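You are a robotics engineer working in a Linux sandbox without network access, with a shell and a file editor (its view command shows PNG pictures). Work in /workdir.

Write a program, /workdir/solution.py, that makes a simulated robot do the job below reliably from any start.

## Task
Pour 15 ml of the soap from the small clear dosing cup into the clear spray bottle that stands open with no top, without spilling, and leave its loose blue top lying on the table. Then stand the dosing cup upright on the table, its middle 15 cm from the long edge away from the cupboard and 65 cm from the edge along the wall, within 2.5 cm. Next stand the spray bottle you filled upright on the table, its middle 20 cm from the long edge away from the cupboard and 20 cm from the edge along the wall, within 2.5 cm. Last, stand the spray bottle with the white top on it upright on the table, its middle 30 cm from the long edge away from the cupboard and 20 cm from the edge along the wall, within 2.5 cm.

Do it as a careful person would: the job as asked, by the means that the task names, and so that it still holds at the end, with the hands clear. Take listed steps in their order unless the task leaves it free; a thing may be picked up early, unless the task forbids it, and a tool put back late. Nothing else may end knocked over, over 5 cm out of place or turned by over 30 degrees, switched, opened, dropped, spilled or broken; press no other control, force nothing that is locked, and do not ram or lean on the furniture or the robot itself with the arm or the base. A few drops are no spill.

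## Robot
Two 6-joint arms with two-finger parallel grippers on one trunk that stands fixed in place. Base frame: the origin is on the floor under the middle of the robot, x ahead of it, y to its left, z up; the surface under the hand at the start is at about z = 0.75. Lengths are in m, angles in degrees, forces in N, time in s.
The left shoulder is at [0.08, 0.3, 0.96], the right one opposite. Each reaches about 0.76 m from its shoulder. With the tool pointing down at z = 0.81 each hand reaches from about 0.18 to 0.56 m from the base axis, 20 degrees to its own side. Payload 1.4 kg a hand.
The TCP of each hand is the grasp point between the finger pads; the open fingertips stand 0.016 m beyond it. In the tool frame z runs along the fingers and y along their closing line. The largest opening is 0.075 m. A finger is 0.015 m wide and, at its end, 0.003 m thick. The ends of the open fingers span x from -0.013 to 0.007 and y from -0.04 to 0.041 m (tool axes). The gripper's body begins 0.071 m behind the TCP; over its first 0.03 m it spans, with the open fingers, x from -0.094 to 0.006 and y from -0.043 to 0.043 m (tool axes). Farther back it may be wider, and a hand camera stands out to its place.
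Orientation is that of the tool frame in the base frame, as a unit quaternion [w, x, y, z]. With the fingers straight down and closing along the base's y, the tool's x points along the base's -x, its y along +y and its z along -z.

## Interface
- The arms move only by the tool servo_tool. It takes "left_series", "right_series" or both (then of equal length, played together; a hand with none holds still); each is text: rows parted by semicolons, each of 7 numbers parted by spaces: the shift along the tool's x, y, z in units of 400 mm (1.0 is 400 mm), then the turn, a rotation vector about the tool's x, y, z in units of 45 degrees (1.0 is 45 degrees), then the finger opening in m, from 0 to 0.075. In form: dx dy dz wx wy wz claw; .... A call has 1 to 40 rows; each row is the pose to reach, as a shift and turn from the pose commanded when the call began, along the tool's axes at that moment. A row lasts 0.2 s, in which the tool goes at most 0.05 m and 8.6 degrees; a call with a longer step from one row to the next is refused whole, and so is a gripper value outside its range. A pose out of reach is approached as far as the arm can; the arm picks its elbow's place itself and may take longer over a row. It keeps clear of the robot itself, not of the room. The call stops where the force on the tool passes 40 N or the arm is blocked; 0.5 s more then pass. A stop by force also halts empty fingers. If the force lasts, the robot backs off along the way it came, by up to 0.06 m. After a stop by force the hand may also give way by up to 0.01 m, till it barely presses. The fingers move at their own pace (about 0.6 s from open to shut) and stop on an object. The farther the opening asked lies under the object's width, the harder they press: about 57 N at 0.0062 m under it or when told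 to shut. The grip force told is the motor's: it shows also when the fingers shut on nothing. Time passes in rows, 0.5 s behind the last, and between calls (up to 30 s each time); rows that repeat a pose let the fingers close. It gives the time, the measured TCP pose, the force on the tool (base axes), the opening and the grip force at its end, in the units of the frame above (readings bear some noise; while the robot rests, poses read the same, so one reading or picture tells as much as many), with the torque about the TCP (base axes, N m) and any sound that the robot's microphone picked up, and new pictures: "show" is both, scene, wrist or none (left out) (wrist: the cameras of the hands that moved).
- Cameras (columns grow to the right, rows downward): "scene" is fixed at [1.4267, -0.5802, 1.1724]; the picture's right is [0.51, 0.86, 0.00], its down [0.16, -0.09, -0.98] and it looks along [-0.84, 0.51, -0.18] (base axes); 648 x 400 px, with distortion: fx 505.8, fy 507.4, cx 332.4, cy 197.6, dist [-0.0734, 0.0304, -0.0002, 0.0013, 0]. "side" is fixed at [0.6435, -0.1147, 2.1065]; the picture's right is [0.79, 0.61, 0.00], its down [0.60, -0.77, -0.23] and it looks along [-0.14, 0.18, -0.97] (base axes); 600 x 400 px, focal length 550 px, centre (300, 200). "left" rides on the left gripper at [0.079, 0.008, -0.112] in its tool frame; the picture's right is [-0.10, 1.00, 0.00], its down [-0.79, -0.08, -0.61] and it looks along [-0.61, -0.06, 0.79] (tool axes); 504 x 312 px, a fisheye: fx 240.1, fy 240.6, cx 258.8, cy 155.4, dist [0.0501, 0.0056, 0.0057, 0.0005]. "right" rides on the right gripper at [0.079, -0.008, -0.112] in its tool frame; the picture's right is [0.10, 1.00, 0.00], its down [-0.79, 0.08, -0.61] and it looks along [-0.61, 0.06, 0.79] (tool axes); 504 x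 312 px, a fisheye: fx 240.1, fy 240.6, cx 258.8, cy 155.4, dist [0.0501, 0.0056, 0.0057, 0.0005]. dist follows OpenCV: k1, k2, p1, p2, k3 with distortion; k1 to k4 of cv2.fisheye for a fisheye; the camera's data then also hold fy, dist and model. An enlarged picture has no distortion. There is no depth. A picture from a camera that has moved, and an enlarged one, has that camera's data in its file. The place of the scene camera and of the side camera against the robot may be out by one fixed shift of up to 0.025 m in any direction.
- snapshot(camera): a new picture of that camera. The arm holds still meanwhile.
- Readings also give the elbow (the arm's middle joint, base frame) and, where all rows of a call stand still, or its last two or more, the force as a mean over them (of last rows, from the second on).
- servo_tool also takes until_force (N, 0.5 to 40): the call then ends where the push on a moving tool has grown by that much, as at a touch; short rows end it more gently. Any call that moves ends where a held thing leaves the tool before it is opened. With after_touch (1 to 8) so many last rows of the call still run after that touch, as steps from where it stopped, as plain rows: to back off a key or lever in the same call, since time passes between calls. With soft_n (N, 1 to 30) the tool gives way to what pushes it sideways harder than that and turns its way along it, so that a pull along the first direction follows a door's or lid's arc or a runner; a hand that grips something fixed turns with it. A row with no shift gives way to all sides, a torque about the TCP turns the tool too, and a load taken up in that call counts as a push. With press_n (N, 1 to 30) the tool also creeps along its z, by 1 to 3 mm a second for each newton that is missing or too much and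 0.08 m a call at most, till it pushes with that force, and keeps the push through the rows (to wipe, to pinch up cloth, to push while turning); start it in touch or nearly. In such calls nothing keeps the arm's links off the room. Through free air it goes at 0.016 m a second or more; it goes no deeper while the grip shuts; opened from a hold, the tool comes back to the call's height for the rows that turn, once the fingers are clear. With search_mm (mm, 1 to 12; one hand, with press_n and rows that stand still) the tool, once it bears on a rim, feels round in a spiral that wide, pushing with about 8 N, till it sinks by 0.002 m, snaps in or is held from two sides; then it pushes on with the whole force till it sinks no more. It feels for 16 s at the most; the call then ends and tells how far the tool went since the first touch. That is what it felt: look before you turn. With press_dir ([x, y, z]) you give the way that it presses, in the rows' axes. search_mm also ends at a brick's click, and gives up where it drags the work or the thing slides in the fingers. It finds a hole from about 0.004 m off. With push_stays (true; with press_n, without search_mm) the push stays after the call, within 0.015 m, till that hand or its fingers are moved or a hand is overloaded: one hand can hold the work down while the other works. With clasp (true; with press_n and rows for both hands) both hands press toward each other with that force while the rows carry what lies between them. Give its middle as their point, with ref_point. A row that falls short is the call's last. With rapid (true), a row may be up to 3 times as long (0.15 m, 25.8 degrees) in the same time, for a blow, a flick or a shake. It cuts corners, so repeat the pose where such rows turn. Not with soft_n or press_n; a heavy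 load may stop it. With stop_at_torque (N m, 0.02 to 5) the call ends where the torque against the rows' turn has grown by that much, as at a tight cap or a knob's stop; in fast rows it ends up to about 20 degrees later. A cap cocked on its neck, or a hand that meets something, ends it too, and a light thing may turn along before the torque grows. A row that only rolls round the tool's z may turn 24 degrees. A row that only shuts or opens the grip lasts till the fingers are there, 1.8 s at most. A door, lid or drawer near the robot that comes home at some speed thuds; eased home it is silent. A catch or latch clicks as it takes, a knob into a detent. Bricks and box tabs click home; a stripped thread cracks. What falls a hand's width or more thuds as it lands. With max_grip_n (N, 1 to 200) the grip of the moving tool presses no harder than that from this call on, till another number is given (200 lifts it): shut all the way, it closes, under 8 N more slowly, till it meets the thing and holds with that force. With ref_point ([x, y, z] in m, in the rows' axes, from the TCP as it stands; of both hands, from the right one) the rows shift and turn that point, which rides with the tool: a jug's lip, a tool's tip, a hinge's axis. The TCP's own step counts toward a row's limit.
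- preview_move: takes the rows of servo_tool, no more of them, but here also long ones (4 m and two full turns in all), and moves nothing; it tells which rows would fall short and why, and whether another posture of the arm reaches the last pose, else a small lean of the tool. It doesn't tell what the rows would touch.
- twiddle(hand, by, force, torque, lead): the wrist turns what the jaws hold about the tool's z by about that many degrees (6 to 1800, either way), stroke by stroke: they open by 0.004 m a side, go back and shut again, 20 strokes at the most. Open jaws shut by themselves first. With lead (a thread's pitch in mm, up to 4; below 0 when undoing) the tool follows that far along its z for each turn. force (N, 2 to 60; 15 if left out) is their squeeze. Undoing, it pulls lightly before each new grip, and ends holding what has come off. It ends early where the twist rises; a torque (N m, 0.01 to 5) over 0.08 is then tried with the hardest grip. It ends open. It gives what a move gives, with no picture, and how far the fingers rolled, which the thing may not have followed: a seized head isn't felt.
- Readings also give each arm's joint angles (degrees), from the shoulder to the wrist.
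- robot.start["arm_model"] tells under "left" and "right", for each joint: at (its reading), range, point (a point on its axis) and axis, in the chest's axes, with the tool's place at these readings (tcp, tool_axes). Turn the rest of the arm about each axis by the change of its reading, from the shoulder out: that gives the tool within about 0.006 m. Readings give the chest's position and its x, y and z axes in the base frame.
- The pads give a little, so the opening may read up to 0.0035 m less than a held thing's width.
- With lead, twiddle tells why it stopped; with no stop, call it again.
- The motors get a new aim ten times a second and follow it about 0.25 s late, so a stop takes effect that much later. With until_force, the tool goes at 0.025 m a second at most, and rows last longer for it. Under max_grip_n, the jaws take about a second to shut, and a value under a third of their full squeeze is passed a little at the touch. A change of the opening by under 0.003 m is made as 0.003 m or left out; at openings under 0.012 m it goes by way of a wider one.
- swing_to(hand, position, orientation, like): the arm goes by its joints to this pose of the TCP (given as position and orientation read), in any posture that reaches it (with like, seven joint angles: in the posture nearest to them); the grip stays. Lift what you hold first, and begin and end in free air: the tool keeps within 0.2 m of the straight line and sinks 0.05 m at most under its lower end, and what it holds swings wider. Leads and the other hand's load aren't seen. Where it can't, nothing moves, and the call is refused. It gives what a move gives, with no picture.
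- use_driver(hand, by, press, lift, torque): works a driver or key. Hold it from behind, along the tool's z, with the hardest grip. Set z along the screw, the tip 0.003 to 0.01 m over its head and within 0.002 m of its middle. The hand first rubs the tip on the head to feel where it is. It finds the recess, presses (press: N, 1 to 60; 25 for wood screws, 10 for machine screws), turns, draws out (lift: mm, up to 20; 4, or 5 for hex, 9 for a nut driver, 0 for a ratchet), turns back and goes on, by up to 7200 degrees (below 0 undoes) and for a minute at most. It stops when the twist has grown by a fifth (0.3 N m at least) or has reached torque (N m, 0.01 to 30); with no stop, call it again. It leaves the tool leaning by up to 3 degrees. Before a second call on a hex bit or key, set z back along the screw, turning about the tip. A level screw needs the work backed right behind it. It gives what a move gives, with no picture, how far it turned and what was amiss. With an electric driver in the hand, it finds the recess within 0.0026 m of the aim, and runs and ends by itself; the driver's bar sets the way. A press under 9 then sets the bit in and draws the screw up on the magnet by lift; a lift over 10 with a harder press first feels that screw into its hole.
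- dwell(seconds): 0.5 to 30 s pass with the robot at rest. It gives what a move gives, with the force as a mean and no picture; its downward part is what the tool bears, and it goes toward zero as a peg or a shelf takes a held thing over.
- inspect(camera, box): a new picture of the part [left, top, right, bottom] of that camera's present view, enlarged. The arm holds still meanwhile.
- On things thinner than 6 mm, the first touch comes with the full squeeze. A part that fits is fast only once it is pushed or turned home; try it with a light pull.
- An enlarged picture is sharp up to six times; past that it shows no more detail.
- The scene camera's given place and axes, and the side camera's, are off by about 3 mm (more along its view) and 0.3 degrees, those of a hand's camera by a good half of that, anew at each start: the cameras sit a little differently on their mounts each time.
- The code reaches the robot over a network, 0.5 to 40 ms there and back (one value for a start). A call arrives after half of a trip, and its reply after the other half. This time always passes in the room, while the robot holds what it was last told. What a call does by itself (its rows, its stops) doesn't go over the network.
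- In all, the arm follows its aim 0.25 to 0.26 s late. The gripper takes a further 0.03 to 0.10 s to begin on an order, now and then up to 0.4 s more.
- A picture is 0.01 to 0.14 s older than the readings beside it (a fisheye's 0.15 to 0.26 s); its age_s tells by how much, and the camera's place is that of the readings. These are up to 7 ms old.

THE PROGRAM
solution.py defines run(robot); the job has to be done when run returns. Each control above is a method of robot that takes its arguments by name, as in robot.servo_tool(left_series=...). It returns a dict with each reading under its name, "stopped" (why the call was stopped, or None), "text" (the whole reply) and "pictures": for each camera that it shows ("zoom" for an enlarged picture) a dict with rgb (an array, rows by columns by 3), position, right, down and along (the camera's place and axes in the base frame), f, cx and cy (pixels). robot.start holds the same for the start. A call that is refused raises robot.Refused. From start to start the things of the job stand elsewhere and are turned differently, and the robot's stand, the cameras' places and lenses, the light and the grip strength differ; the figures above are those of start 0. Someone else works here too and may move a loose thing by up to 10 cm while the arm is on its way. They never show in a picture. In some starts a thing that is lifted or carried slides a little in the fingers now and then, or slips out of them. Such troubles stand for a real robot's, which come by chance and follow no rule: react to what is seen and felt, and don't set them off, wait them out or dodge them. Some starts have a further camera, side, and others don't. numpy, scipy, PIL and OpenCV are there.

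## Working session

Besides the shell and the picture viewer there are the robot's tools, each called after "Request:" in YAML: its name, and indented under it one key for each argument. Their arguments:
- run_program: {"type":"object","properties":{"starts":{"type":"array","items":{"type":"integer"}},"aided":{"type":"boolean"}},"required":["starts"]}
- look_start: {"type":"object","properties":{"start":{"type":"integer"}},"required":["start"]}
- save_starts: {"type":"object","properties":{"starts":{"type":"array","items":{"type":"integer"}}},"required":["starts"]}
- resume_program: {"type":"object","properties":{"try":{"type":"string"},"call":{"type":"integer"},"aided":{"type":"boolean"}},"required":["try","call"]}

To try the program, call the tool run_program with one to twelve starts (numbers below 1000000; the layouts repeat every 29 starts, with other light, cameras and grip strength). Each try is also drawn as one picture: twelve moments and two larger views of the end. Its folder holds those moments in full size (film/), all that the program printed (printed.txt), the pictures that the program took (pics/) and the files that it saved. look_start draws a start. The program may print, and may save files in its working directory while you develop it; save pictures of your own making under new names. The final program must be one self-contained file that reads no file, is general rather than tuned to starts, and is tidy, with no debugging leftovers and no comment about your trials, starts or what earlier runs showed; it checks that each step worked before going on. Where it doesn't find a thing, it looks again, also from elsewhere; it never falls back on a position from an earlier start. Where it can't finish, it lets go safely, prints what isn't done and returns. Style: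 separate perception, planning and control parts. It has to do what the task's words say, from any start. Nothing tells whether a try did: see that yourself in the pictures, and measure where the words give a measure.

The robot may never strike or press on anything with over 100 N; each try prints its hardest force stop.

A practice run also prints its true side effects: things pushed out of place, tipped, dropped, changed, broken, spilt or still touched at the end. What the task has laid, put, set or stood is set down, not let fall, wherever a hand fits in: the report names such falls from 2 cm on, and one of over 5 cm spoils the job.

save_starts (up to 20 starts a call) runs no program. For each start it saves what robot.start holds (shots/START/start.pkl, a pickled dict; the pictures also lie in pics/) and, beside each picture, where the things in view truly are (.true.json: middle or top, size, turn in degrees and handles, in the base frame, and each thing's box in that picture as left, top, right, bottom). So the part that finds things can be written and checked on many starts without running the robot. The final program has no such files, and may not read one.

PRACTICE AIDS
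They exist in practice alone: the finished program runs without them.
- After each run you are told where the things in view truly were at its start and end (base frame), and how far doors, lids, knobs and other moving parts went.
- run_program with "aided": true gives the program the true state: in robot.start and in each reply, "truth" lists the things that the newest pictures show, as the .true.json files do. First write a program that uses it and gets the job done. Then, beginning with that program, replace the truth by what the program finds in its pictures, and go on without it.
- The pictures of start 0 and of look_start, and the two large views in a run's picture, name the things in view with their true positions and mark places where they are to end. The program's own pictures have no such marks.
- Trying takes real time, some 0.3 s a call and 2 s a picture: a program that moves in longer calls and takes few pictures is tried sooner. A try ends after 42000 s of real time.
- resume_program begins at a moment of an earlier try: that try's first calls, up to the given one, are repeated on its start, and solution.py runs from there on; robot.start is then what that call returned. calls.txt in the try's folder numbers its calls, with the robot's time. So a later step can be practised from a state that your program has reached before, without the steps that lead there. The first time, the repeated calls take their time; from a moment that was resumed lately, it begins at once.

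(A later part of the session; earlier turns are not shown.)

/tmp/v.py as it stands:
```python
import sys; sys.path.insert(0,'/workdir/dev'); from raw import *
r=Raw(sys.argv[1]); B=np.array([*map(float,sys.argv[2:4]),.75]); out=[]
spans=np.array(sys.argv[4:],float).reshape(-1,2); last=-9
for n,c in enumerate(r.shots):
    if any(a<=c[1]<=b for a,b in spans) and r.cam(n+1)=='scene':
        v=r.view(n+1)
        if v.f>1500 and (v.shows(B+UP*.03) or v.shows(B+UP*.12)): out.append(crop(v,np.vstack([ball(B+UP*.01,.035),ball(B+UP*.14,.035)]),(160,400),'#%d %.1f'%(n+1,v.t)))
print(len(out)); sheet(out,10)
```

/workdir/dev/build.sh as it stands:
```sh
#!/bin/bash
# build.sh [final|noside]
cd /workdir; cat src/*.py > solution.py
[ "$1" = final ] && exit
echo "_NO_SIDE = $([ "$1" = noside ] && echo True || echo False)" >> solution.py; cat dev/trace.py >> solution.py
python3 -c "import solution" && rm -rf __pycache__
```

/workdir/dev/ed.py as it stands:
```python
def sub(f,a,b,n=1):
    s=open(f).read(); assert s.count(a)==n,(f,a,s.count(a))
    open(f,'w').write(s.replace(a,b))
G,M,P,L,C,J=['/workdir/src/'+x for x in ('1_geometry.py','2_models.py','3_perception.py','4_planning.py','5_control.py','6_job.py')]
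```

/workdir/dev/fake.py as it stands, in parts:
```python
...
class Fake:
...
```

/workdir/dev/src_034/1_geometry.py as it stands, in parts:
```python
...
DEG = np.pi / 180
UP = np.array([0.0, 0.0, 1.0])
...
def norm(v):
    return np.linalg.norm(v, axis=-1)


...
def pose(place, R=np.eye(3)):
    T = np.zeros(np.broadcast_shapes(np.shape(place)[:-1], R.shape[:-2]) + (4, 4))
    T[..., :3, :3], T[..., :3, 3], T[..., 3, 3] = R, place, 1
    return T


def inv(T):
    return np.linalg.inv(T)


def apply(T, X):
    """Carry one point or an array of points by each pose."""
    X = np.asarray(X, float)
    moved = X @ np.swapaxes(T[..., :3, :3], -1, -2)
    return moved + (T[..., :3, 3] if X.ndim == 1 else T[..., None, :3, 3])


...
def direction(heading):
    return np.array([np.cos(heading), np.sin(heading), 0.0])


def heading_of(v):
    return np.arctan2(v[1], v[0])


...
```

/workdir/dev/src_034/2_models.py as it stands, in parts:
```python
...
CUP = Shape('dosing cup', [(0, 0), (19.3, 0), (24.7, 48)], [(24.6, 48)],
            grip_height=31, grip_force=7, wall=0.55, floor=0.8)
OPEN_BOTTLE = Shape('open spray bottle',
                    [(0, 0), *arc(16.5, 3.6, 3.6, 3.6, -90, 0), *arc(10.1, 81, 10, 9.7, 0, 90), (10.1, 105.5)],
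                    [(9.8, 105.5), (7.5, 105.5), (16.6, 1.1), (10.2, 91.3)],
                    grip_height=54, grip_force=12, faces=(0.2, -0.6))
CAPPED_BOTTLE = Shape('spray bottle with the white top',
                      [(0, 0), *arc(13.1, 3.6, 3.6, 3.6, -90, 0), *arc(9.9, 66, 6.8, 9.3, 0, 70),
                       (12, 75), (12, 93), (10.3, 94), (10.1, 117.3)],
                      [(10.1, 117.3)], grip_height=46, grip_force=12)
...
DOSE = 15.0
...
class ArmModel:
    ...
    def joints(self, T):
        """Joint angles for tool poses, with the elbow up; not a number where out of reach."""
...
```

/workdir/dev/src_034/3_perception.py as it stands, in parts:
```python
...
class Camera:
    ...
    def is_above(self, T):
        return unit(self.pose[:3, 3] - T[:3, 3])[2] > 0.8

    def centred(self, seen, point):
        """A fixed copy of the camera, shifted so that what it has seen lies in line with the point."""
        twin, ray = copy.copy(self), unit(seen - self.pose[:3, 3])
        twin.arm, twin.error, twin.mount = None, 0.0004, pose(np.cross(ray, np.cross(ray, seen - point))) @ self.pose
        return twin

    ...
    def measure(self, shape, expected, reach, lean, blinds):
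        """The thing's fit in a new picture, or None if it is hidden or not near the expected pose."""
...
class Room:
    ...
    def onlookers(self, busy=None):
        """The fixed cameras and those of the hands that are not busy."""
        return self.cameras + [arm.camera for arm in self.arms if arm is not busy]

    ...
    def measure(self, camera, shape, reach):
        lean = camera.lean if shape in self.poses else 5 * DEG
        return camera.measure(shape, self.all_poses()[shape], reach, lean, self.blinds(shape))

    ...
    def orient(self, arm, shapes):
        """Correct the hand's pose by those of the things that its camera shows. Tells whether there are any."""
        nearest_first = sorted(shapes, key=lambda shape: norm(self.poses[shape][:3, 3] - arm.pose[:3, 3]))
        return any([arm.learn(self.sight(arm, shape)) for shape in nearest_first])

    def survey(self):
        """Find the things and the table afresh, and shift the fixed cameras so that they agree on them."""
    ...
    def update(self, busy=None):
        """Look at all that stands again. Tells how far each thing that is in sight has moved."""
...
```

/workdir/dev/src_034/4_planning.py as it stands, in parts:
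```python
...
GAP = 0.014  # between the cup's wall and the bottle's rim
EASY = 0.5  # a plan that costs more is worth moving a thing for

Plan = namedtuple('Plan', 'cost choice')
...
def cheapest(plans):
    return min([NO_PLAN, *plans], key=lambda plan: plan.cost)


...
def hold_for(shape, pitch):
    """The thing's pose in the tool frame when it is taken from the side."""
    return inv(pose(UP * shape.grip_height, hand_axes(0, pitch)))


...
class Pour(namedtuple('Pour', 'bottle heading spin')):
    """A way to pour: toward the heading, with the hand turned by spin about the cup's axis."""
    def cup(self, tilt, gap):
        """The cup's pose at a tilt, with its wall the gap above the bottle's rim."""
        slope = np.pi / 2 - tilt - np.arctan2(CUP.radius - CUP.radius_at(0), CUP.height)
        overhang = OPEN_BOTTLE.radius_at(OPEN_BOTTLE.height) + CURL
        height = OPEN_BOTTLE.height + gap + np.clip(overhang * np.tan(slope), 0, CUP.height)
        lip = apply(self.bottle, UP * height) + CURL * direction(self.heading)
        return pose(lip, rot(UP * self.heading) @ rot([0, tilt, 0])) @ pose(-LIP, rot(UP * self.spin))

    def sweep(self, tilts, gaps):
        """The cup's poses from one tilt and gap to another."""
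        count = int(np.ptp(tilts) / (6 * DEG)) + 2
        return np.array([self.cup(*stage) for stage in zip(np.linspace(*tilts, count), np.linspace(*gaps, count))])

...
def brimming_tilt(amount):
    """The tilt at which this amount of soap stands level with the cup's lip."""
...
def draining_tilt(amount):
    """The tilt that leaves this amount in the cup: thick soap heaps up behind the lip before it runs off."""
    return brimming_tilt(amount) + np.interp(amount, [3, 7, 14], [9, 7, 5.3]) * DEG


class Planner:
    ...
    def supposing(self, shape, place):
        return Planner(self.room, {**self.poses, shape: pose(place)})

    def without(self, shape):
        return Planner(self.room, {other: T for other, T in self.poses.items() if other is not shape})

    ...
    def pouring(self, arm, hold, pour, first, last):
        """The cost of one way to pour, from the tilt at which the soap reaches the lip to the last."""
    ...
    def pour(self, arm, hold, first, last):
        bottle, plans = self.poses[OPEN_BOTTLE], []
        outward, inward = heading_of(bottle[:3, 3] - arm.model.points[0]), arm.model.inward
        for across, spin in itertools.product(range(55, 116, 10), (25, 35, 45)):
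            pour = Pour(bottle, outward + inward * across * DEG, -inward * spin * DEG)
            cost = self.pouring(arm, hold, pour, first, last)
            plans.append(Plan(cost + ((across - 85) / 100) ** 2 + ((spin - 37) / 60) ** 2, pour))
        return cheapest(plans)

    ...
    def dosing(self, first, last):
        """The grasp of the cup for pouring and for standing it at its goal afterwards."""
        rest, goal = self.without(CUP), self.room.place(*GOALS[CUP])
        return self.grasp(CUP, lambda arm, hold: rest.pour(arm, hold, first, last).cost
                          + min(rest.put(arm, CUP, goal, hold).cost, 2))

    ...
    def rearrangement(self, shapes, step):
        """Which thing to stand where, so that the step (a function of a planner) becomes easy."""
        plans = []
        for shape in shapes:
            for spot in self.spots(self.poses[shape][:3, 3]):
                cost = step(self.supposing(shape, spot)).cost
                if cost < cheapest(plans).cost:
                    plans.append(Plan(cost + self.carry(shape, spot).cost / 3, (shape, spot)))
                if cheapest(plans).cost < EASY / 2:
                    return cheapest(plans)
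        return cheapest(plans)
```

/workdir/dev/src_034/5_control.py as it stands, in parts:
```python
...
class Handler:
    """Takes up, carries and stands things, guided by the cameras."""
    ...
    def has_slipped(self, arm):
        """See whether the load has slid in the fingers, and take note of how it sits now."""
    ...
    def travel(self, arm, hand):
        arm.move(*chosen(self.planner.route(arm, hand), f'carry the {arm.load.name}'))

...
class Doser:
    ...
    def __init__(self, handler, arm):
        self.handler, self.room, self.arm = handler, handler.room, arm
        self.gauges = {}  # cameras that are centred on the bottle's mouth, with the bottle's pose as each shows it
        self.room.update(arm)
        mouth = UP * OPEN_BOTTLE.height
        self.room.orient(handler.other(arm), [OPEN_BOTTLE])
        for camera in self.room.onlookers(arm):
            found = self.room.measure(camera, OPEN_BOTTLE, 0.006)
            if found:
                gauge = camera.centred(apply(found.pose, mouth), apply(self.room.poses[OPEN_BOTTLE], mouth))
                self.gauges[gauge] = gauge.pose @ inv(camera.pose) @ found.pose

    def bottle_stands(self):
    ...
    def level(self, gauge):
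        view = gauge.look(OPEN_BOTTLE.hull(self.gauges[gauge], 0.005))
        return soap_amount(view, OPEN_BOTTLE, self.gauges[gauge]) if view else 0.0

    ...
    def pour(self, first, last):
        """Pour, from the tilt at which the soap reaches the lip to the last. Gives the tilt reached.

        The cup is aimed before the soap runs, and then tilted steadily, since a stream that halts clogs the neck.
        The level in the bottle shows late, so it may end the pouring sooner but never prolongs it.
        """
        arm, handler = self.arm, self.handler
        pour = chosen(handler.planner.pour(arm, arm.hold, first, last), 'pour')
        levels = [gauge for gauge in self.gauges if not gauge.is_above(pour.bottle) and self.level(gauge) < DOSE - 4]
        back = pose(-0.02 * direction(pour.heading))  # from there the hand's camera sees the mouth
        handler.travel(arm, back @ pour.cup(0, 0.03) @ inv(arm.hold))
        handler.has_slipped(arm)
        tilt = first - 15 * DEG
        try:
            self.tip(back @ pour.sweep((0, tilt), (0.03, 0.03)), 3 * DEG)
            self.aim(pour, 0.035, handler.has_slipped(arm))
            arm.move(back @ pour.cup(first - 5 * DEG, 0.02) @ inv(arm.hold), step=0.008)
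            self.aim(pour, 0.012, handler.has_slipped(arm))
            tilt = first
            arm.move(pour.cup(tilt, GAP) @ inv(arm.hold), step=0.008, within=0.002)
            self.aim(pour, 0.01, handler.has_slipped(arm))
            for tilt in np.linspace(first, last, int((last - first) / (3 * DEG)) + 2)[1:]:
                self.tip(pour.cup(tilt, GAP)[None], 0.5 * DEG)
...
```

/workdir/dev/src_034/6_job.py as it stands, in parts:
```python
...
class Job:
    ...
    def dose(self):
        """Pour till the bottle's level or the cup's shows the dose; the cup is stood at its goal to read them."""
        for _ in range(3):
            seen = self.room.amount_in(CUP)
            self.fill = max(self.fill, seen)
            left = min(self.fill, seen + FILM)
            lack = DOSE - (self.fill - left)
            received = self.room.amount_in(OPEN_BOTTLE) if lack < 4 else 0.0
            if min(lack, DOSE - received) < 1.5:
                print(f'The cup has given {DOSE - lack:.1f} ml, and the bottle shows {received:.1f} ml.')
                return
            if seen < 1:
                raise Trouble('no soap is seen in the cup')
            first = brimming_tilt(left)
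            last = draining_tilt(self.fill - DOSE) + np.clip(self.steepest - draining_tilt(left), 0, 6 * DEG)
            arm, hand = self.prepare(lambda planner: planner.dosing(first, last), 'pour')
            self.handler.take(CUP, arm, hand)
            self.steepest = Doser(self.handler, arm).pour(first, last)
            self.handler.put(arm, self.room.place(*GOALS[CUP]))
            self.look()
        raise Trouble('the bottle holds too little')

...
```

```bash
cd /workdir/dev; cat fake.py | head -90; python3 - <<'EOF'
from ed import *
sub(L, """        for across, spin in itertools.product(range(55, 116, 10), (25, 35, 45)):
            pour = Pour(bottle, outward + inward * across * DEG, -inward * spin * DEG)
            cost = self.pouring(arm, hold, pour, first, last)
            plans.append(Plan(cost + ((across - 85) / 100) ** 2 + ((spin - 37) / 60) ** 2, pour))
""", """        for across in range(55, 116, 10):
            pour = Pour(bottle, outward + inward * across * DEG, -inward * SPIN)
            plans.append(Plan(self.pouring(arm, hold, pour, first, last) + ((across - 85) / 100) ** 2, pour))
""")
sub(L, "EASY = 0.5 ", "SPIN = 35 * DEG  # with more the lower finger touches the stream, with less the hand hides the cup\nEASY = 0.5 ")
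EOF
./build.sh
cat > t_reach.py <<'EOF'
import fake; from fake import *
f,l=brimming_tilt(20),draining_tilt(5)
for i in range(29):
    fake.R=Fake(i); h=Handler(fake.R); h.survey(); P=h.planner
    def show(P):
        c,ch=P.dosing(f,l); b=P.poses[OPEN_BOTTLE][:3,3]
        if not ch: return c,'  inf b %s'%np.round(b[:2],2)
        arm=ch[0]; hold=hold_for(CUP,np.arcsin(-ch[1][2,2])); pc,pour=P.without(CUP).pour(arm,hold,f,l)
        q=arm.joints(pour.sweep((f,l),(GAP,GAP))@inv(hold))/DEG
        return c,'%5.2f (%.2f) %s pitch %2.0f head %4.0f r %.3f elbow %3.0f b [%.2f %.2f]'%(c,pc,arm.side[0],np.arcsin(-ch[1][2,2])/DEG,pour.heading/DEG,norm((b-arm.model.points[0])[:2]),q[:,2].min(),*b[:2])
    c,s=show(P); t=''
    if c>EASY:
        t0=time.process_time(); rc,ch=P.rearrangement([OPEN_BOTTLE,CUP,CAPPED_BOTTLE],lambda p:p.dosing(f,l))
        t='| %.2f %s %s %.0fs '%(rc,rc+EASY/2<c,ch[0].name[:6],time.process_time()-t0)+show(P.supposing(*ch))[1]
    print('%2d'%i,s,t,flush=True)
EOF
sed -i '1s/$/; import time/' t_reach.py; python3 t_reach.py
```

```text
"""Offline stand-in: kinematics only, fits come from the truth. usage: fake.py [-v] layouts..."""
import sys,glob
exec(open('/workdir/dev/lib.py').read())
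V='-v' in sys.argv
class Fake:
    class Refused(Exception): pass
    def __init__(s,i,hook=None):
        s.start,s.T=shot(i); s.hook=hook
        s.P={sh:pose([*s.T[TN[sh]]['centre'][:2],.75]) for sh in SHAPES}
        s.cmd={a:reading(s.start,a) for a in ('left','right')}; s.read=dict(s.cmd); s.w={a:.075 for a in s.cmd}; s.held={}
        s.M={a:ArmModel(s.start,a) for a in s.cmd}; s.q={a:s.M[a].joints(s.cmd[a]) for a in s.cmd}
        s.ml={CUP:20.,OPEN_BOTTLE:0.}; s.t=0; s.n=0; s.gap=(1,''); s.log=[]; s.spill=0
        s.table=pose(np.array(s.T['table top']['top'])+[-0.47,0.625,0])
        s.views=[plain_view(s.start['pictures'][k]) for k in ('scene','side') if k in s.start['pictures']]
        s.clutter=_find_clutter(s.views,s.table,s.P)
        s.clutter=s.clutter[np.min([norm(s.clutter[:,:2]-T[:2,3]) for T in s.P.values()],0)>.05]
    def reply(s):
        r={'stopped':None,'time':s.t}
        for a,T in s.read.items():
            r[a+'_position']=T[:3,3]; r[a+'_orientation']=np.roll(Rotation.from_matrix(T[:3,:3]).as_quat(),1); r[a+'_gripper_width']=s.w[a]; r[a+'_force']=[0,0,0]
        return r
    def step(s,dt):
        s.t+=dt
        C=s.P[CUP]
        while s.ml[CUP]>0.2 and tilt_of(C)>40*DEG and tilt_of(C)>np.interp(s.ml[CUP],_A,_B):
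            s.ml[CUP]-=.1
            ring=apply(C,revolve([(CUP.radius,CUP.height)])[0]); lip=ring[ring[:,2].argmin()]
            if norm(lip[:2]-s.P[OPEN_BOTTLE][:2,3])<.01: s.ml[OPEN_BOTTLE]+=.1
            else: s.spill+=.1
        if s.hook: s.hook(s)
    def dwell(s,seconds): s.step(seconds); return s.reply()
    def servo_tool(s,**kw):
        for a in s.cmd:
            if a+'_series' not in kw: continue
            rows=np.array([[float(x) for x in r.split()] for r in kw[a+'_series'].split(';')]); base=s.cmd[a]; assert len(rows)<=40
            for r in rows:
                T=base@pose(r[:3]*.4,rot(r[3:6]*45*DEG)); d=inv(s.cmd[a])@T
                assert norm(d[:3,3])<=.05 and norm(rotvec(d[:3,:3]))<=8.6*DEG
                s.cmd[a]=T; q=s.M[a].joints(T); assert np.isfinite(q).all(); q=np.clip(q,s.M[a].low,s.M[a].high); fr=np.array([.2,.65,.35,.35,.42,.27])*DEG
                s.q[a]=np.clip(s.q[a],q-fr,q+fr); T=s.read[a]=s.M[a].tool(s.q[a])
                if r[6]>0:
                    s.w[a]=r[6]
                    if a in s.held:
                        sh,_=s.held.pop(a); s.log.append('%s z%.0f'%(sh.name[:4],(s.P[sh][2,3]-.75)*1e3)); s.P[sh]=pose([*s.P[sh][:2,3],.75])
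                elif a not in s.held:
                    s.w[a]=0
                    for sh,P in s.P.items():
                        if norm(apply(P,UP*sh.grip_height)-T[:3,3])<.02: s.held[a]=(sh,inv(T)@P)
                if a in s.held: sh,h=s.held[a]; s.P[sh]=T@h; s.P[sh][2,3]=max(s.P[sh][2,3],.75); s.w[a]=sh.width
                H=carried(T,hand_spheres(s.w[a])); mine=s.held.get(a,[None])[0]
                if mine: H=np.vstack([H,mine.spheres(s.P[mine])])
                s.gap=min(s.gap,((H[:,2]-H[:,3]).min()-.75+(.02 if mine else 0),'table t%.0f'%s.t))
                for sh,P in s.P.items():
                    if sh is mine or (mine is CUP and sh is OPEN_BOTTLE and tilt_of(s.P[CUP])>.5): continue
                    O=sh.spheres(P); s.gap=min(s.gap,((cdist(H[:,:3],O[:,:3])-O[:,3]-H[:,3:]).min(),sh.name[:4]+' t%.0f'%s.t))
                if len(s.clutter): s.gap=min(s.gap,((cdist(H[:,:3],s.clutter)-H[:,3:]).min(),'clutter t%.0f'%s.t))
                s.step(.2)
        s.step(.5); return s.reply()
_A=np.linspace(.1,40,40); _B=np.array([draining_tilt(a) for a in _A])
class FV:
    def __init__(s,c): s.eye=c.pose[:3,3]; s.cam=c
def _fitof(view,shape):
    T=R.P[shape]; d=np.r_[0.015*(apply(T,shape.middle)-view.eye),0,0,0]
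    return Fit(T,.9,np.outer(d,d)+scatter(.0004,.9*DEG),view)
def _enl(c,*a): R.n+=1; return FV(c)
Camera.enlarge=_enl
def _ov(c,z): R.n+=1 if z==1 else 7; return FV(c)
Camera.overview=_ov
def fit(view,shape,expected,reach,lean):
    F=_fitof(view,shape); d=apply(F.pose,shape.middle)-apply(expected,shape.middle)
    ok=norm(d)<1.3*reach+.003 and np.arccos(min(1,F.pose[:3,2]@expected[:3,2]))<3*lean+3*DEG
    return F._replace(pose=align(expected,F.pose)@expected) if ok else F._replace(pose=expected,score=.3)
def fit_held(view,shape,before,hand): return fit(view,shape,before,.02,6*DEG)
def refine(view,shape,T,*a): return fit(view,shape,T,.004,2*DEG)
def likely_places(view,shape): return [np.r_[R.P[shape][:2,3],.75]]
def find_table(v): return R.table
_find_clutter=find_clutter
def find_clutter(*a): return R.clutter
def soap_amount(F,sh,T): return R.ml[sh]
_ch=chosen
def chosen(p,why):
    if V: print('  %5.1f plan'%R.t,why,'%.2f'%p.cost,'cpu %.1f'%(time.process_time()-c0))
    R.worst=max(getattr(R,'worst',(0,'')),(round(float(p.cost),2),why)); return _ch(p,why)
def go(i,hook=None):
    global R,c0
    R=Fake(i,hook); c0=time.process_time(); print('%2d'%i,end=' '); 
    import io,contextlib; b=io.StringIO()
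    with (contextlib.nullcontext() if V else contextlib.redirect_stdout(b)): run(R)
    print(b.getvalue().replace('\n',' '),'t %.0f pics %d cpu %.0f ml %.1f spill %.1f'%(R.t,R.n,time.process_time()-c0,R.ml[OPEN_BOTTLE],R.spill),
      np.round([1e3*norm(R.P[s][:3,3]-apply(R.table,[GOALS[s][0],-GOALS[s][1],0])) for s in SHAPES]),'gap %.0f %s'%(R.gap[0]*1e3,R.gap[1]),getattr(R,'worst',''),' '.join(R.log),flush=True)
 0   inf b [0.49 0.13] | 0.15 True open s 3s  0.13 (0.10) r pitch 40 head  144 r 0.546 elbow  69 b [0.42 0.11]
 1  0.02 (0.01) l pitch 40 head -117 r 0.389 elbow 112 b [0.39 0.10] 
 2   inf b [0.58 0.03] | 0.03 True open s 7s  0.01 (0.00) l pitch 40 head -107 r 0.507 elbow  76 b [0.53 0.11]
 3  0.10 (0.00) r pitch 40 head  124 r 0.507 elbow  76 b [0.45 0.02] 
 4  0.01 (0.00) r pitch 40 head  126 r 0.520 elbow  70 b [0.45 0.04] 
 5  0.26 (0.22) l pitch 35 head -111 r 0.563 elbow  55 b [0.57 0.06] 
 6  0.61 (0.53) r pitch 35 head  119 r 0.589 elbow  35 b [0.55 0.03] | 0.14 True open s 1s  0.13 (0.02) r pitch 40 head  116 r 0.561 elbow  49 b [0.54 -0.01]
 7  0.67 (0.57) r pitch 35 head  134 r 0.567 elbow  53 b [0.43 0.13] | 0.24 True open s 1s  0.22 (0.18) r pitch 40 head  144 r 0.553 elbow  66 b [0.42 0.12]
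 8  0.01 (0.00) r pitch 40 head  128 r 0.499 elbow  79 b [0.43 0.04] 
 9  0.26 (0.10) r pitch 35 head  109 r 0.570 elbow  51 b [0.58 -0.06] 
10  0.44 (0.18) r pitch 35 head  117 r 0.579 elbow  44 b [0.55 0.01] 
11  0.02 (0.01) l pitch 40 head -115 r 0.451 elbow  95 b [0.45 0.07] 
12  0.09 (0.00) r pitch 40 head  117 r 0.500 elbow  78 b [0.48 -0.03] 
13  0.01 (0.01) r pitch 40 head  109 r 0.483 elbow  84 b [0.50 -0.10] 
14  0.19 (0.10) r pitch 35 head  111 r 0.570 elbow  51 b [0.57 -0.05] 
15  0.25 (0.02) r pitch 45 head  127 r 0.384 elbow 118 b [0.39 -0.10] 
16  0.02 (0.01) r pitch 40 head  119 r 0.467 elbow  90 b [0.45 -0.04] 
17   inf b [ 0.59 -0.01] | 0.14 True open s 1s  0.13 (0.08) r pitch 40 head  117 r 0.566 elbow  45 b [0.54 0.00]
18  0.89 (0.80) r pitch 35 head  128 r 0.592 elbow  31 b [0.49 0.11] | 0.06 True open s 2s  0.05 (0.00) r pitch 40 head  126 r 0.553 elbow  54 b [0.48 0.06]
19  0.04 (0.01) r pitch 40 head  119 r 0.465 elbow  90 b [0.45 -0.04] 
20  0.04 (0.01) r pitch 40 head  124 r 0.480 elbow  85 b [0.43 0.00] 
21  0.01 (0.00) l pitch 40 head -112 r 0.535 elbow  63 b [0.54 0.06] 
22   inf b [ 0.65 -0.02] | 0.03 True open s 3s  0.01 (0.00) r pitch 40 head  118 r 0.558 elbow  51 b [0.53 0.00]
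23  0.49 (0.42) r pitch 35 head  123 r 0.587 elbow  38 b [0.52 0.06] 
24  0.01 (0.01) r pitch 40 head  123 r 0.465 elbow  91 b [0.43 -0.01] 
25  0.01 (0.01) l pitch 40 head -122 r 0.449 elbow  96 b [0.42 0.03] 
26  2.43 (1.47) r pitch 30 head  111 r 0.605 elbow  28 b [0.61 -0.04] | 0.03 True open s 3s  0.01 (0.00) r pitch 40 head  112 r 0.528 elbow  67 b [0.53 -0.06]
27  0.26 (0.04) r pitch 40 head  115 r 0.563 elbow  47 b [0.55 -0.02] 
28  0.12 (0.01) r pitch 40 head  114 r 0.456 elbow  93 b [0.46 -0.08] 
```

```bash
cd /workdir/dev; python3 - <<'EOF'
from ed import *
sub(L, """        bottle, plans = self.poses[OPEN_BOTTLE], []
        outward, inward = heading_of(bottle[:3, 3] - arm.model.points[0]), arm.model.inward
        for across in range(55, 116, 10):
            pour = Pour(bottle, outward + inward * across * DEG, -inward * SPIN)
            plans.append(Plan(self.pouring(arm, hold, pour, first, last) + ((across - 85) / 100) ** 2, pour))
        return cheapest(plans)
""", """        \"\"\"The way to pour: across the arm, and near enough to leave it reach to spare should the cup slide.\"\"\"
        bottle, inward, plans = self.poses[OPEN_BOTTLE], arm.model.inward, []
        outward = bottle[:2, 3] - arm.model.points[0, :2]
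        stretch = (max(norm(outward) - 0.5, 0) / 0.1) ** 2
        for across in range(55, 116, 10):
            pour = Pour(bottle, heading_of(outward) + inward * across * DEG, -inward * SPIN)
            plans.append(Plan(self.pouring(arm, hold, pour, first, last) + stretch + ((across - 85) / 100) ** 2, pour))
        return cheapest(plans)
""")
sub(L, "if cheapest(plans).cost < EASY / 2:", "if cheapest(plans).cost < EASY / 6:")
sub(C, """        self.gauges = {}  # cameras that are centred on the bottle's mouth, with the bottle's pose as each shows it
        self.room.update(arm)
        mouth = UP * OPEN_BOTTLE.height
        self.room.orient(handler.other(arm), [OPEN_BOTTLE])
        for camera in self.room.onlookers(arm):
            found = self.room.measure(camera, OPEN_BOTTLE, 0.006)
            if found:
                gauge = camera.centred(apply(found.pose, mouth), apply(self.room.poses[OPEN_BOTTLE], mouth))
                self.gauges[gauge] = gauge.pose @ inv(camera.pose) @ found.pose
""", """        self.sightings = {}  # the onlookers' best fits of the bottle
        self.gauges = {}  # these cameras centred on the bottle's mouth, with the bottle's pose as each shows it
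        self.room.update(arm)
        self.centre_gauges()

    def centre_gauges(self):
        \"\"\"Look at the bottle from all sides; the hand may have hidden it from some of them so far.\"\"\"
        room, other, mouth = self.room, self.handler.other(self.arm), UP * OPEN_BOTTLE.height
        if other.camera not in self.sightings:
            room.orient(other, [OPEN_BOTTLE])
        for camera in room.onlookers(self.arm):
            found = room.measure(camera, OPEN_BOTTLE, 0.006)
            if found and found.score >= self.sightings.get(camera, found).score:
                self.sightings[camera] = found
        self.gauges = {}
        for camera, found in self.sightings.items():
            gauge = camera.centred(apply(found.pose, mouth), apply(room.poses[OPEN_BOTTLE], mouth))
            self.gauges[gauge] = gauge.pose @ inv(camera.pose) @ found.pose
""")
sub(C, """        levels = [gauge for gauge in self.gauges if not gauge.is_above(pour.bottle) and self.level(gauge) < DOSE - 4]
        back = pose(-0.02 * direction(pour.heading))  # from there the hand's camera sees the mouth
        handler.travel(arm, back @ pour.cup(0, 0.03) @ inv(arm.hold))
        handler.has_slipped(arm)
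""", """        back = pose(-0.02 * direction(pour.heading))  # from there the hand's camera sees the mouth
        handler.travel(arm, back @ pour.cup(0, 0.03) @ inv(arm.hold))
        handler.has_slipped(arm)
        self.centre_gauges()
        levels = [gauge for gauge in self.gauges if not gauge.is_above(pour.bottle) and self.level(gauge) < DOSE - 4]
""")
EOF
./build.sh; python3 t_reach.py
```

```text
 0   inf b [0.49 0.13] | 0.05 True open s 5s  0.03 (0.00) r pitch 40 head  129 r 0.502 elbow  78 b [0.42 0.05]
 1  0.02 (0.01) l pitch 40 head -117 r 0.389 elbow 112 b [0.39 0.10] 
 2   inf b [0.58 0.03] | 0.03 True open s 7s  0.01 (0.01) l pitch 40 head -107 r 0.507 elbow  76 b [0.53 0.11]
 3  0.10 (0.01) r pitch 40 head  124 r 0.507 elbow  76 b [0.45 0.02] 
 4  0.04 (0.04) r pitch 40 head  126 r 0.520 elbow  70 b [0.45 0.04] 
 5  0.65 (0.61) l pitch 35 head -111 r 0.563 elbow  55 b [0.57 0.06] | 0.09 True open s 65s  0.05 (0.01) r pitch 40 head  125 r 0.469 elbow  89 b [0.42 0.00]
 6  1.39 (1.32) r pitch 35 head  119 r 0.589 elbow  35 b [0.55 0.03] | 0.09 True open s 39s  0.07 (0.00) r pitch 40 head  129 r 0.502 elbow  78 b [0.42 0.05]
 7  1.12 (1.02) r pitch 35 head  134 r 0.567 elbow  53 b [0.43 0.13] | 0.07 True open s 2s  0.06 (0.01) r pitch 40 head  130 r 0.509 elbow  75 b [0.42 0.06]
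 8  0.01 (0.00) r pitch 40 head  128 r 0.499 elbow  79 b [0.43 0.04] 
 9  0.75 (0.58) r pitch 35 head  109 r 0.570 elbow  51 b [0.58 -0.06] | 0.07 True open s 3s  0.05 (0.01) r pitch 40 head  115 r 0.484 elbow  84 b [0.48 -0.06]
10  1.07 (0.81) r pitch 35 head  117 r 0.579 elbow  44 b [0.55 0.01] | 0.04 True open s 5s  0.02 (0.01) l pitch 40 head -115 r 0.484 elbow  84 b [0.48 0.06]
11  0.02 (0.01) l pitch 40 head -115 r 0.451 elbow  95 b [0.45 0.07] 
12  0.09 (0.00) r pitch 40 head  117 r 0.500 elbow  78 b [0.48 -0.03] 
13  0.01 (0.01) r pitch 40 head  109 r 0.483 elbow  84 b [0.50 -0.10] 
14  0.68 (0.58) r pitch 35 head  111 r 0.570 elbow  51 b [0.57 -0.05] | 0.06 True open s 4s  0.05 (0.01) r pitch 40 head  115 r 0.484 elbow  84 b [0.48 -0.06]
15  0.25 (0.02) r pitch 45 head  127 r 0.384 elbow 118 b [0.39 -0.10] 
16  0.02 (0.01) r pitch 40 head  119 r 0.467 elbow  90 b [0.45 -0.04] 
17   inf b [ 0.59 -0.01] | 0.07 True open s 5s  0.05 (0.01) r pitch 40 head  115 r 0.484 elbow  84 b [0.48 -0.06]
18  1.74 (1.64) r pitch 35 head  128 r 0.592 elbow  31 b [0.49 0.11] | 0.07 True open s 4s  0.06 (0.01) r pitch 40 head  130 r 0.509 elbow  75 b [0.42 0.06]
19  0.04 (0.01) r pitch 40 head  119 r 0.465 elbow  90 b [0.45 -0.04] 
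20  0.04 (0.01) r pitch 40 head  124 r 0.480 elbow  85 b [0.43 0.00] 
21  0.13 (0.13) l pitch 40 head -112 r 0.535 elbow  63 b [0.54 0.06] 
22   inf b [ 0.65 -0.02] | 0.03 True open s 4s  0.01 (0.01) r pitch 40 head  106 r 0.503 elbow  77 b [0.53 -0.12]
23  1.24 (1.17) r pitch 35 head  123 r 0.587 elbow  38 b [0.52 0.06] | 0.06 True open s 4s  0.04 (0.01) r pitch 40 head  120 r 0.510 elbow  74 b [0.48 -0.01]
24  0.01 (0.01) r pitch 40 head  123 r 0.465 elbow  91 b [0.43 -0.01] 
25  0.01 (0.01) l pitch 40 head -122 r 0.449 elbow  96 b [0.42 0.03] 
26  3.54 (2.58) r pitch 30 head  111 r 0.605 elbow  28 b [0.61 -0.04] | 0.03 True open s 5s  0.01 (0.01) r pitch 40 head  106 r 0.503 elbow  77 b [0.53 -0.12]
27  0.66 (0.45) r pitch 40 head  115 r 0.563 elbow  47 b [0.55 -0.02] | 0.10 True open s 47s  0.08 (0.01) r pitch 40 head   92 r 0.484 elbow  84 b [0.54 -0.24]
28  0.12 (0.01) r pitch 40 head  114 r 0.456 elbow  93 b [0.46 -0.08] 
```

```bash
cd /workdir/dev; python3 - <<'EOF'
from ed import *
sub(L, "if cheapest(plans).cost < EASY / 6:", "if cheapest(plans).cost < EASY / 4:")
EOF
./build.sh; python3 t_reach.py | grep '|' | cut -d'|' -f2
```

```text
 0.05 True open s 5s  0.03 (0.00) r pitch 40 head  129 r 0.502 elbow  78 b [0.42 0.05]
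 0.03 True open s 6s  0.01 (0.01) l pitch 40 head -107 r 0.507 elbow  76 b [0.53 0.11]
 0.10 True open s 5s  0.05 (0.01) l pitch 35 head -105 r 0.484 elbow  78 b [0.48 0.06]
 0.10 True open s 3s  0.08 (0.01) r pitch 40 head  120 r 0.510 elbow  74 b [0.48 -0.01]
 0.07 True open s 2s  0.06 (0.01) r pitch 40 head  130 r 0.509 elbow  75 b [0.42 0.06]
 0.07 True open s 3s  0.05 (0.01) r pitch 40 head  115 r 0.484 elbow  84 b [0.48 -0.06]
 0.10 True open s 3s  0.08 (0.03) r pitch 40 head  121 r 0.516 elbow  72 b [0.48 0.00]
 0.06 True open s 4s  0.05 (0.01) r pitch 40 head  115 r 0.484 elbow  84 b [0.48 -0.06]
 0.09 True open s 4s  0.07 (0.03) r pitch 40 head  121 r 0.516 elbow  72 b [0.48 0.00]
 0.07 True open s 4s  0.06 (0.01) r pitch 40 head  130 r 0.509 elbow  75 b [0.42 0.06]
 0.11 True open s 4s  0.09 (0.08) r pitch 40 head  112 r 0.528 elbow  67 b [0.53 -0.06]
 0.06 True open s 4s  0.04 (0.01) r pitch 40 head  120 r 0.510 elbow  74 b [0.48 -0.01]
 0.11 True open s 3s  0.09 (0.08) r pitch 40 head  112 r 0.528 elbow  67 b [0.53 -0.06]
 0.10 True open s 6s  0.08 (0.01) r pitch 40 head  125 r 0.469 elbow  89 b [0.42 0.00]
```

```bash
cd /workdir/dev; (timeout 560 python3 fake.py 0 2 5 6 7 9 10 1 3 4 8 11 12 13 15 > /tmp/f1.txt 2>&1 &) ; timeout 560 python3 fake.py 14 17 18 22 23 26 27 16 19 20 21 24 25 28 > /tmp/f2.txt 2>&1; sleep 15; cat /tmp/f1.txt /tmp/f2.txt | sed 's/The cup has given//; s/and the bottle shows//'
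```

```text
 0  12.4 ml,  13.6 ml. Done.  t 154 pics 235 cpu 9 ml 13.6 spill 0.0 [1. 0. 0.] gap 6 open t31 (0.89, 'carry the spray bottle with the white top') open z0 dosi z0 open z0 spra z0
 2  12.4 ml,  13.6 ml. Done.  t 161 pics 227 cpu 12 ml 13.6 spill 0.0 [1. 0. 0.] gap 6 open t18 (0.43, 'move the spray bottle with the white top') open z0 dosi z0 open z0 spra z0
 5  12.4 ml,  13.6 ml. Done.  t 161 pics 222 cpu 10 ml 13.6 spill 0.0 [0. 0. 1.] gap 6 open t19 (0.79, 'carry the spray bottle with the white top') open z0 dosi z0 open z0 spra z0
 6  12.4 ml,  13.6 ml. Done.  t 156 pics 237 cpu 7 ml 13.6 spill 0.0 [1. 0. 0.] gap 6 open t31 (0.89, 'carry the spray bottle with the white top') open z0 dosi z0 open z0 spra z0
 7  12.4 ml,  13.6 ml. Done.  t 152 pics 231 cpu 6 ml 13.6 spill 0.0 [1. 0. 1.] gap 6 open t19 (0.8, 'carry the spray bottle with the white top') open z0 dosi z0 open z0 spra z0
 9  12.4 ml,  13.6 ml. Done.  t 153 pics 233 cpu 7 ml 13.6 spill 0.0 [1. 0. 0.] gap 5 open t122 (0.81, 'carry the spray bottle with the white top') open z0 dosi z0 open z0 spra z0
10  12.4 ml,  13.6 ml. Done.  t 151 pics 237 cpu 8 ml 13.6 spill 0.0 [1. 1. 1.] gap 6 open t31 (0.83, 'carry the spray bottle with the white top') open z0 dosi z0 open z0 spra z0
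 1  12.4 ml,  13.6 ml. Done.  t 132 pics 200 cpu 5 ml 13.6 spill 0.0 [1. 0. 1.] gap 6 open t102 (0.79, 'carry the spray bottle with the white top') dosi z0 open z0 spra z0
 3  12.4 ml,  13.6 ml. Done.  t 127 pics 198 cpu 3 ml 13.6 spill 0.0 [0. 0. 0.] gap 5 open t93 (0.79, 'carry the spray bottle with the white top') dosi z0 open z0 spra z0
 4  12.4 ml,  13.6 ml. Done.  t 127 pics 207 cpu 3 ml 13.6 spill 0.0 [1. 0. 0.] gap 6 open t95 (0.43, 'move the spray bottle with the white top') dosi z0 open z0 spra z0
 8  12.4 ml,  13.6 ml. Done.  t 127 pics 206 cpu 3 ml 13.6 spill 0.0 [1. 0. 0.] gap 6 spra t121 (0.89, 'carry the spray bottle with the white top') dosi z0 open z0 spra z0
11  12.4 ml,  13.6 ml. Done.  t 132 pics 198 cpu 4 ml 13.6 spill 0.0 [1. 0. 0.] gap 6 open t101 (0.89, 'carry the spray bottle with the white top') dosi z0 open z0 spra z0
12  12.4 ml,  13.6 ml. Done.  t 124 pics 203 cpu 3 ml 13.6 spill 0.0 [1. 0. 1.] gap 6 open t94 (0.79, 'carry the spray bottle with the white top') dosi z0 open z0 spra z0
13  12.4 ml,  13.6 ml. Done.  t 133 pics 205 cpu 2 ml 13.6 spill 0.0 [1. 0. 0.] gap 6 spra t125 (0.88, 'carry the spray bottle with the white top') dosi z0 open z0 spra z0
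15  12.5 ml,  13.7 ml. Done.  t 127 pics 198 cpu 3 ml 13.7 spill 0.0 [0. 0. 1.] gap 6 open t80 (0.8, 'carry the spray bottle with the white top') dosi z0 open z0 spra z0
14  12.4 ml,  13.6 ml. Done.  t 152 pics 232 cpu 8 ml 13.6 spill 0.0 [1. 0. 0.] gap 5 open t121 (0.81, 'carry the spray bottle with the white top') open z0 dosi z0 open z0 spra z0
17  12.4 ml,  13.6 ml. Done.  t 153 pics 232 cpu 8 ml 13.6 spill 0.0 [1. 0. 1.] gap 6 open t32 (0.8, 'carry the spray bottle with the white top') open z0 dosi z0 open z0 spra z0
18  12.4 ml,  13.6 ml. Done.  t 151 pics 236 cpu 8 ml 13.6 spill 0.0 [1. 0. 0.] gap 6 open t32 (0.8, 'carry the spray bottle with the white top') open z0 dosi z0 open z0 spra z0
22  12.4 ml,  13.6 ml. Done.  t 156 pics 227 cpu 7 ml 13.6 spill 0.0 [1. 0. 0.] gap 6 spra t150 (0.88, 'carry the spray bottle with the white top') open z0 dosi z0 open z0 spra z0
23  12.4 ml,  13.6 ml. Done.  t 155 pics 236 cpu 8 ml 13.6 spill 0.0 [1. 0. 0.] gap 6 open t125 (0.89, 'carry the spray bottle with the white top') open z0 dosi z0 open z0 spra z0
26  12.4 ml,  13.6 ml. Done.  t 159 pics 228 cpu 6 ml 13.6 spill 0.0 [1. 0. 0.] gap 6 spra t153 (0.88, 'carry the spray bottle with the white top') open z0 dosi z0 open z0 spra z0
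27  12.4 ml,  13.6 ml. Done.  t 152 pics 235 cpu 10 ml 13.6 spill 0.0 [1. 0. 1.] gap 6 open t122 (0.8, 'carry the spray bottle with the white top') open z0 dosi z0 open z0 spra z0
16  12.4 ml,  13.6 ml. Done.  t 128 pics 205 cpu 3 ml 13.6 spill 0.0 [1. 0. 0.] gap 6 spra t122 (0.88, 'carry the spray bottle with the white top') dosi z0 open z0 spra z0
19  12.4 ml,  13.6 ml. Done.  t 126 pics 200 cpu 3 ml 13.6 spill 0.0 [1. 0. 0.] gap 6 spra t120 (0.88, 'carry the spray bottle with the white top') dosi z0 open z0 spra z0
20  12.4 ml,  13.6 ml. Done.  t 133 pics 204 cpu 2 ml 13.6 spill 0.0 [1. 0. 0.] gap 6 open t98 (0.9, 'carry the spray bottle with the white top') dosi z0 open z0 spra z0
21  12.4 ml,  13.6 ml. Done.  t 140 pics 194 cpu 5 ml 13.6 spill 0.0 [1. 0. 0.] gap 6 open t105 (0.96, 'carry the dosing cup') dosi z0 open z0 spra z0
24  12.4 ml,  13.6 ml. Done.  t 128 pics 206 cpu 3 ml 13.6 spill 0.0 [1. 0. 0.] gap 6 open t81 (0.91, 'carry the spray bottle with the white top') dosi z0 open z0 spra z0
25  12.4 ml,  13.6 ml. Done.  t 134 pics 202 cpu 4 ml 13.6 spill 0.0 [1. 0. 0.] gap 6 open t89 (0.8, 'carry the spray bottle with the white top') dosi z0 open z0 spra z0
28  12.4 ml,  13.6 ml. Done.  t 123 pics 196 cpu 3 ml 13.6 spill 0.0 [0. 0. 0.] gap 5 open t90 (0.79, 'carry the spray bottle with the white top') dosi z0 open z0 spra z0
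```

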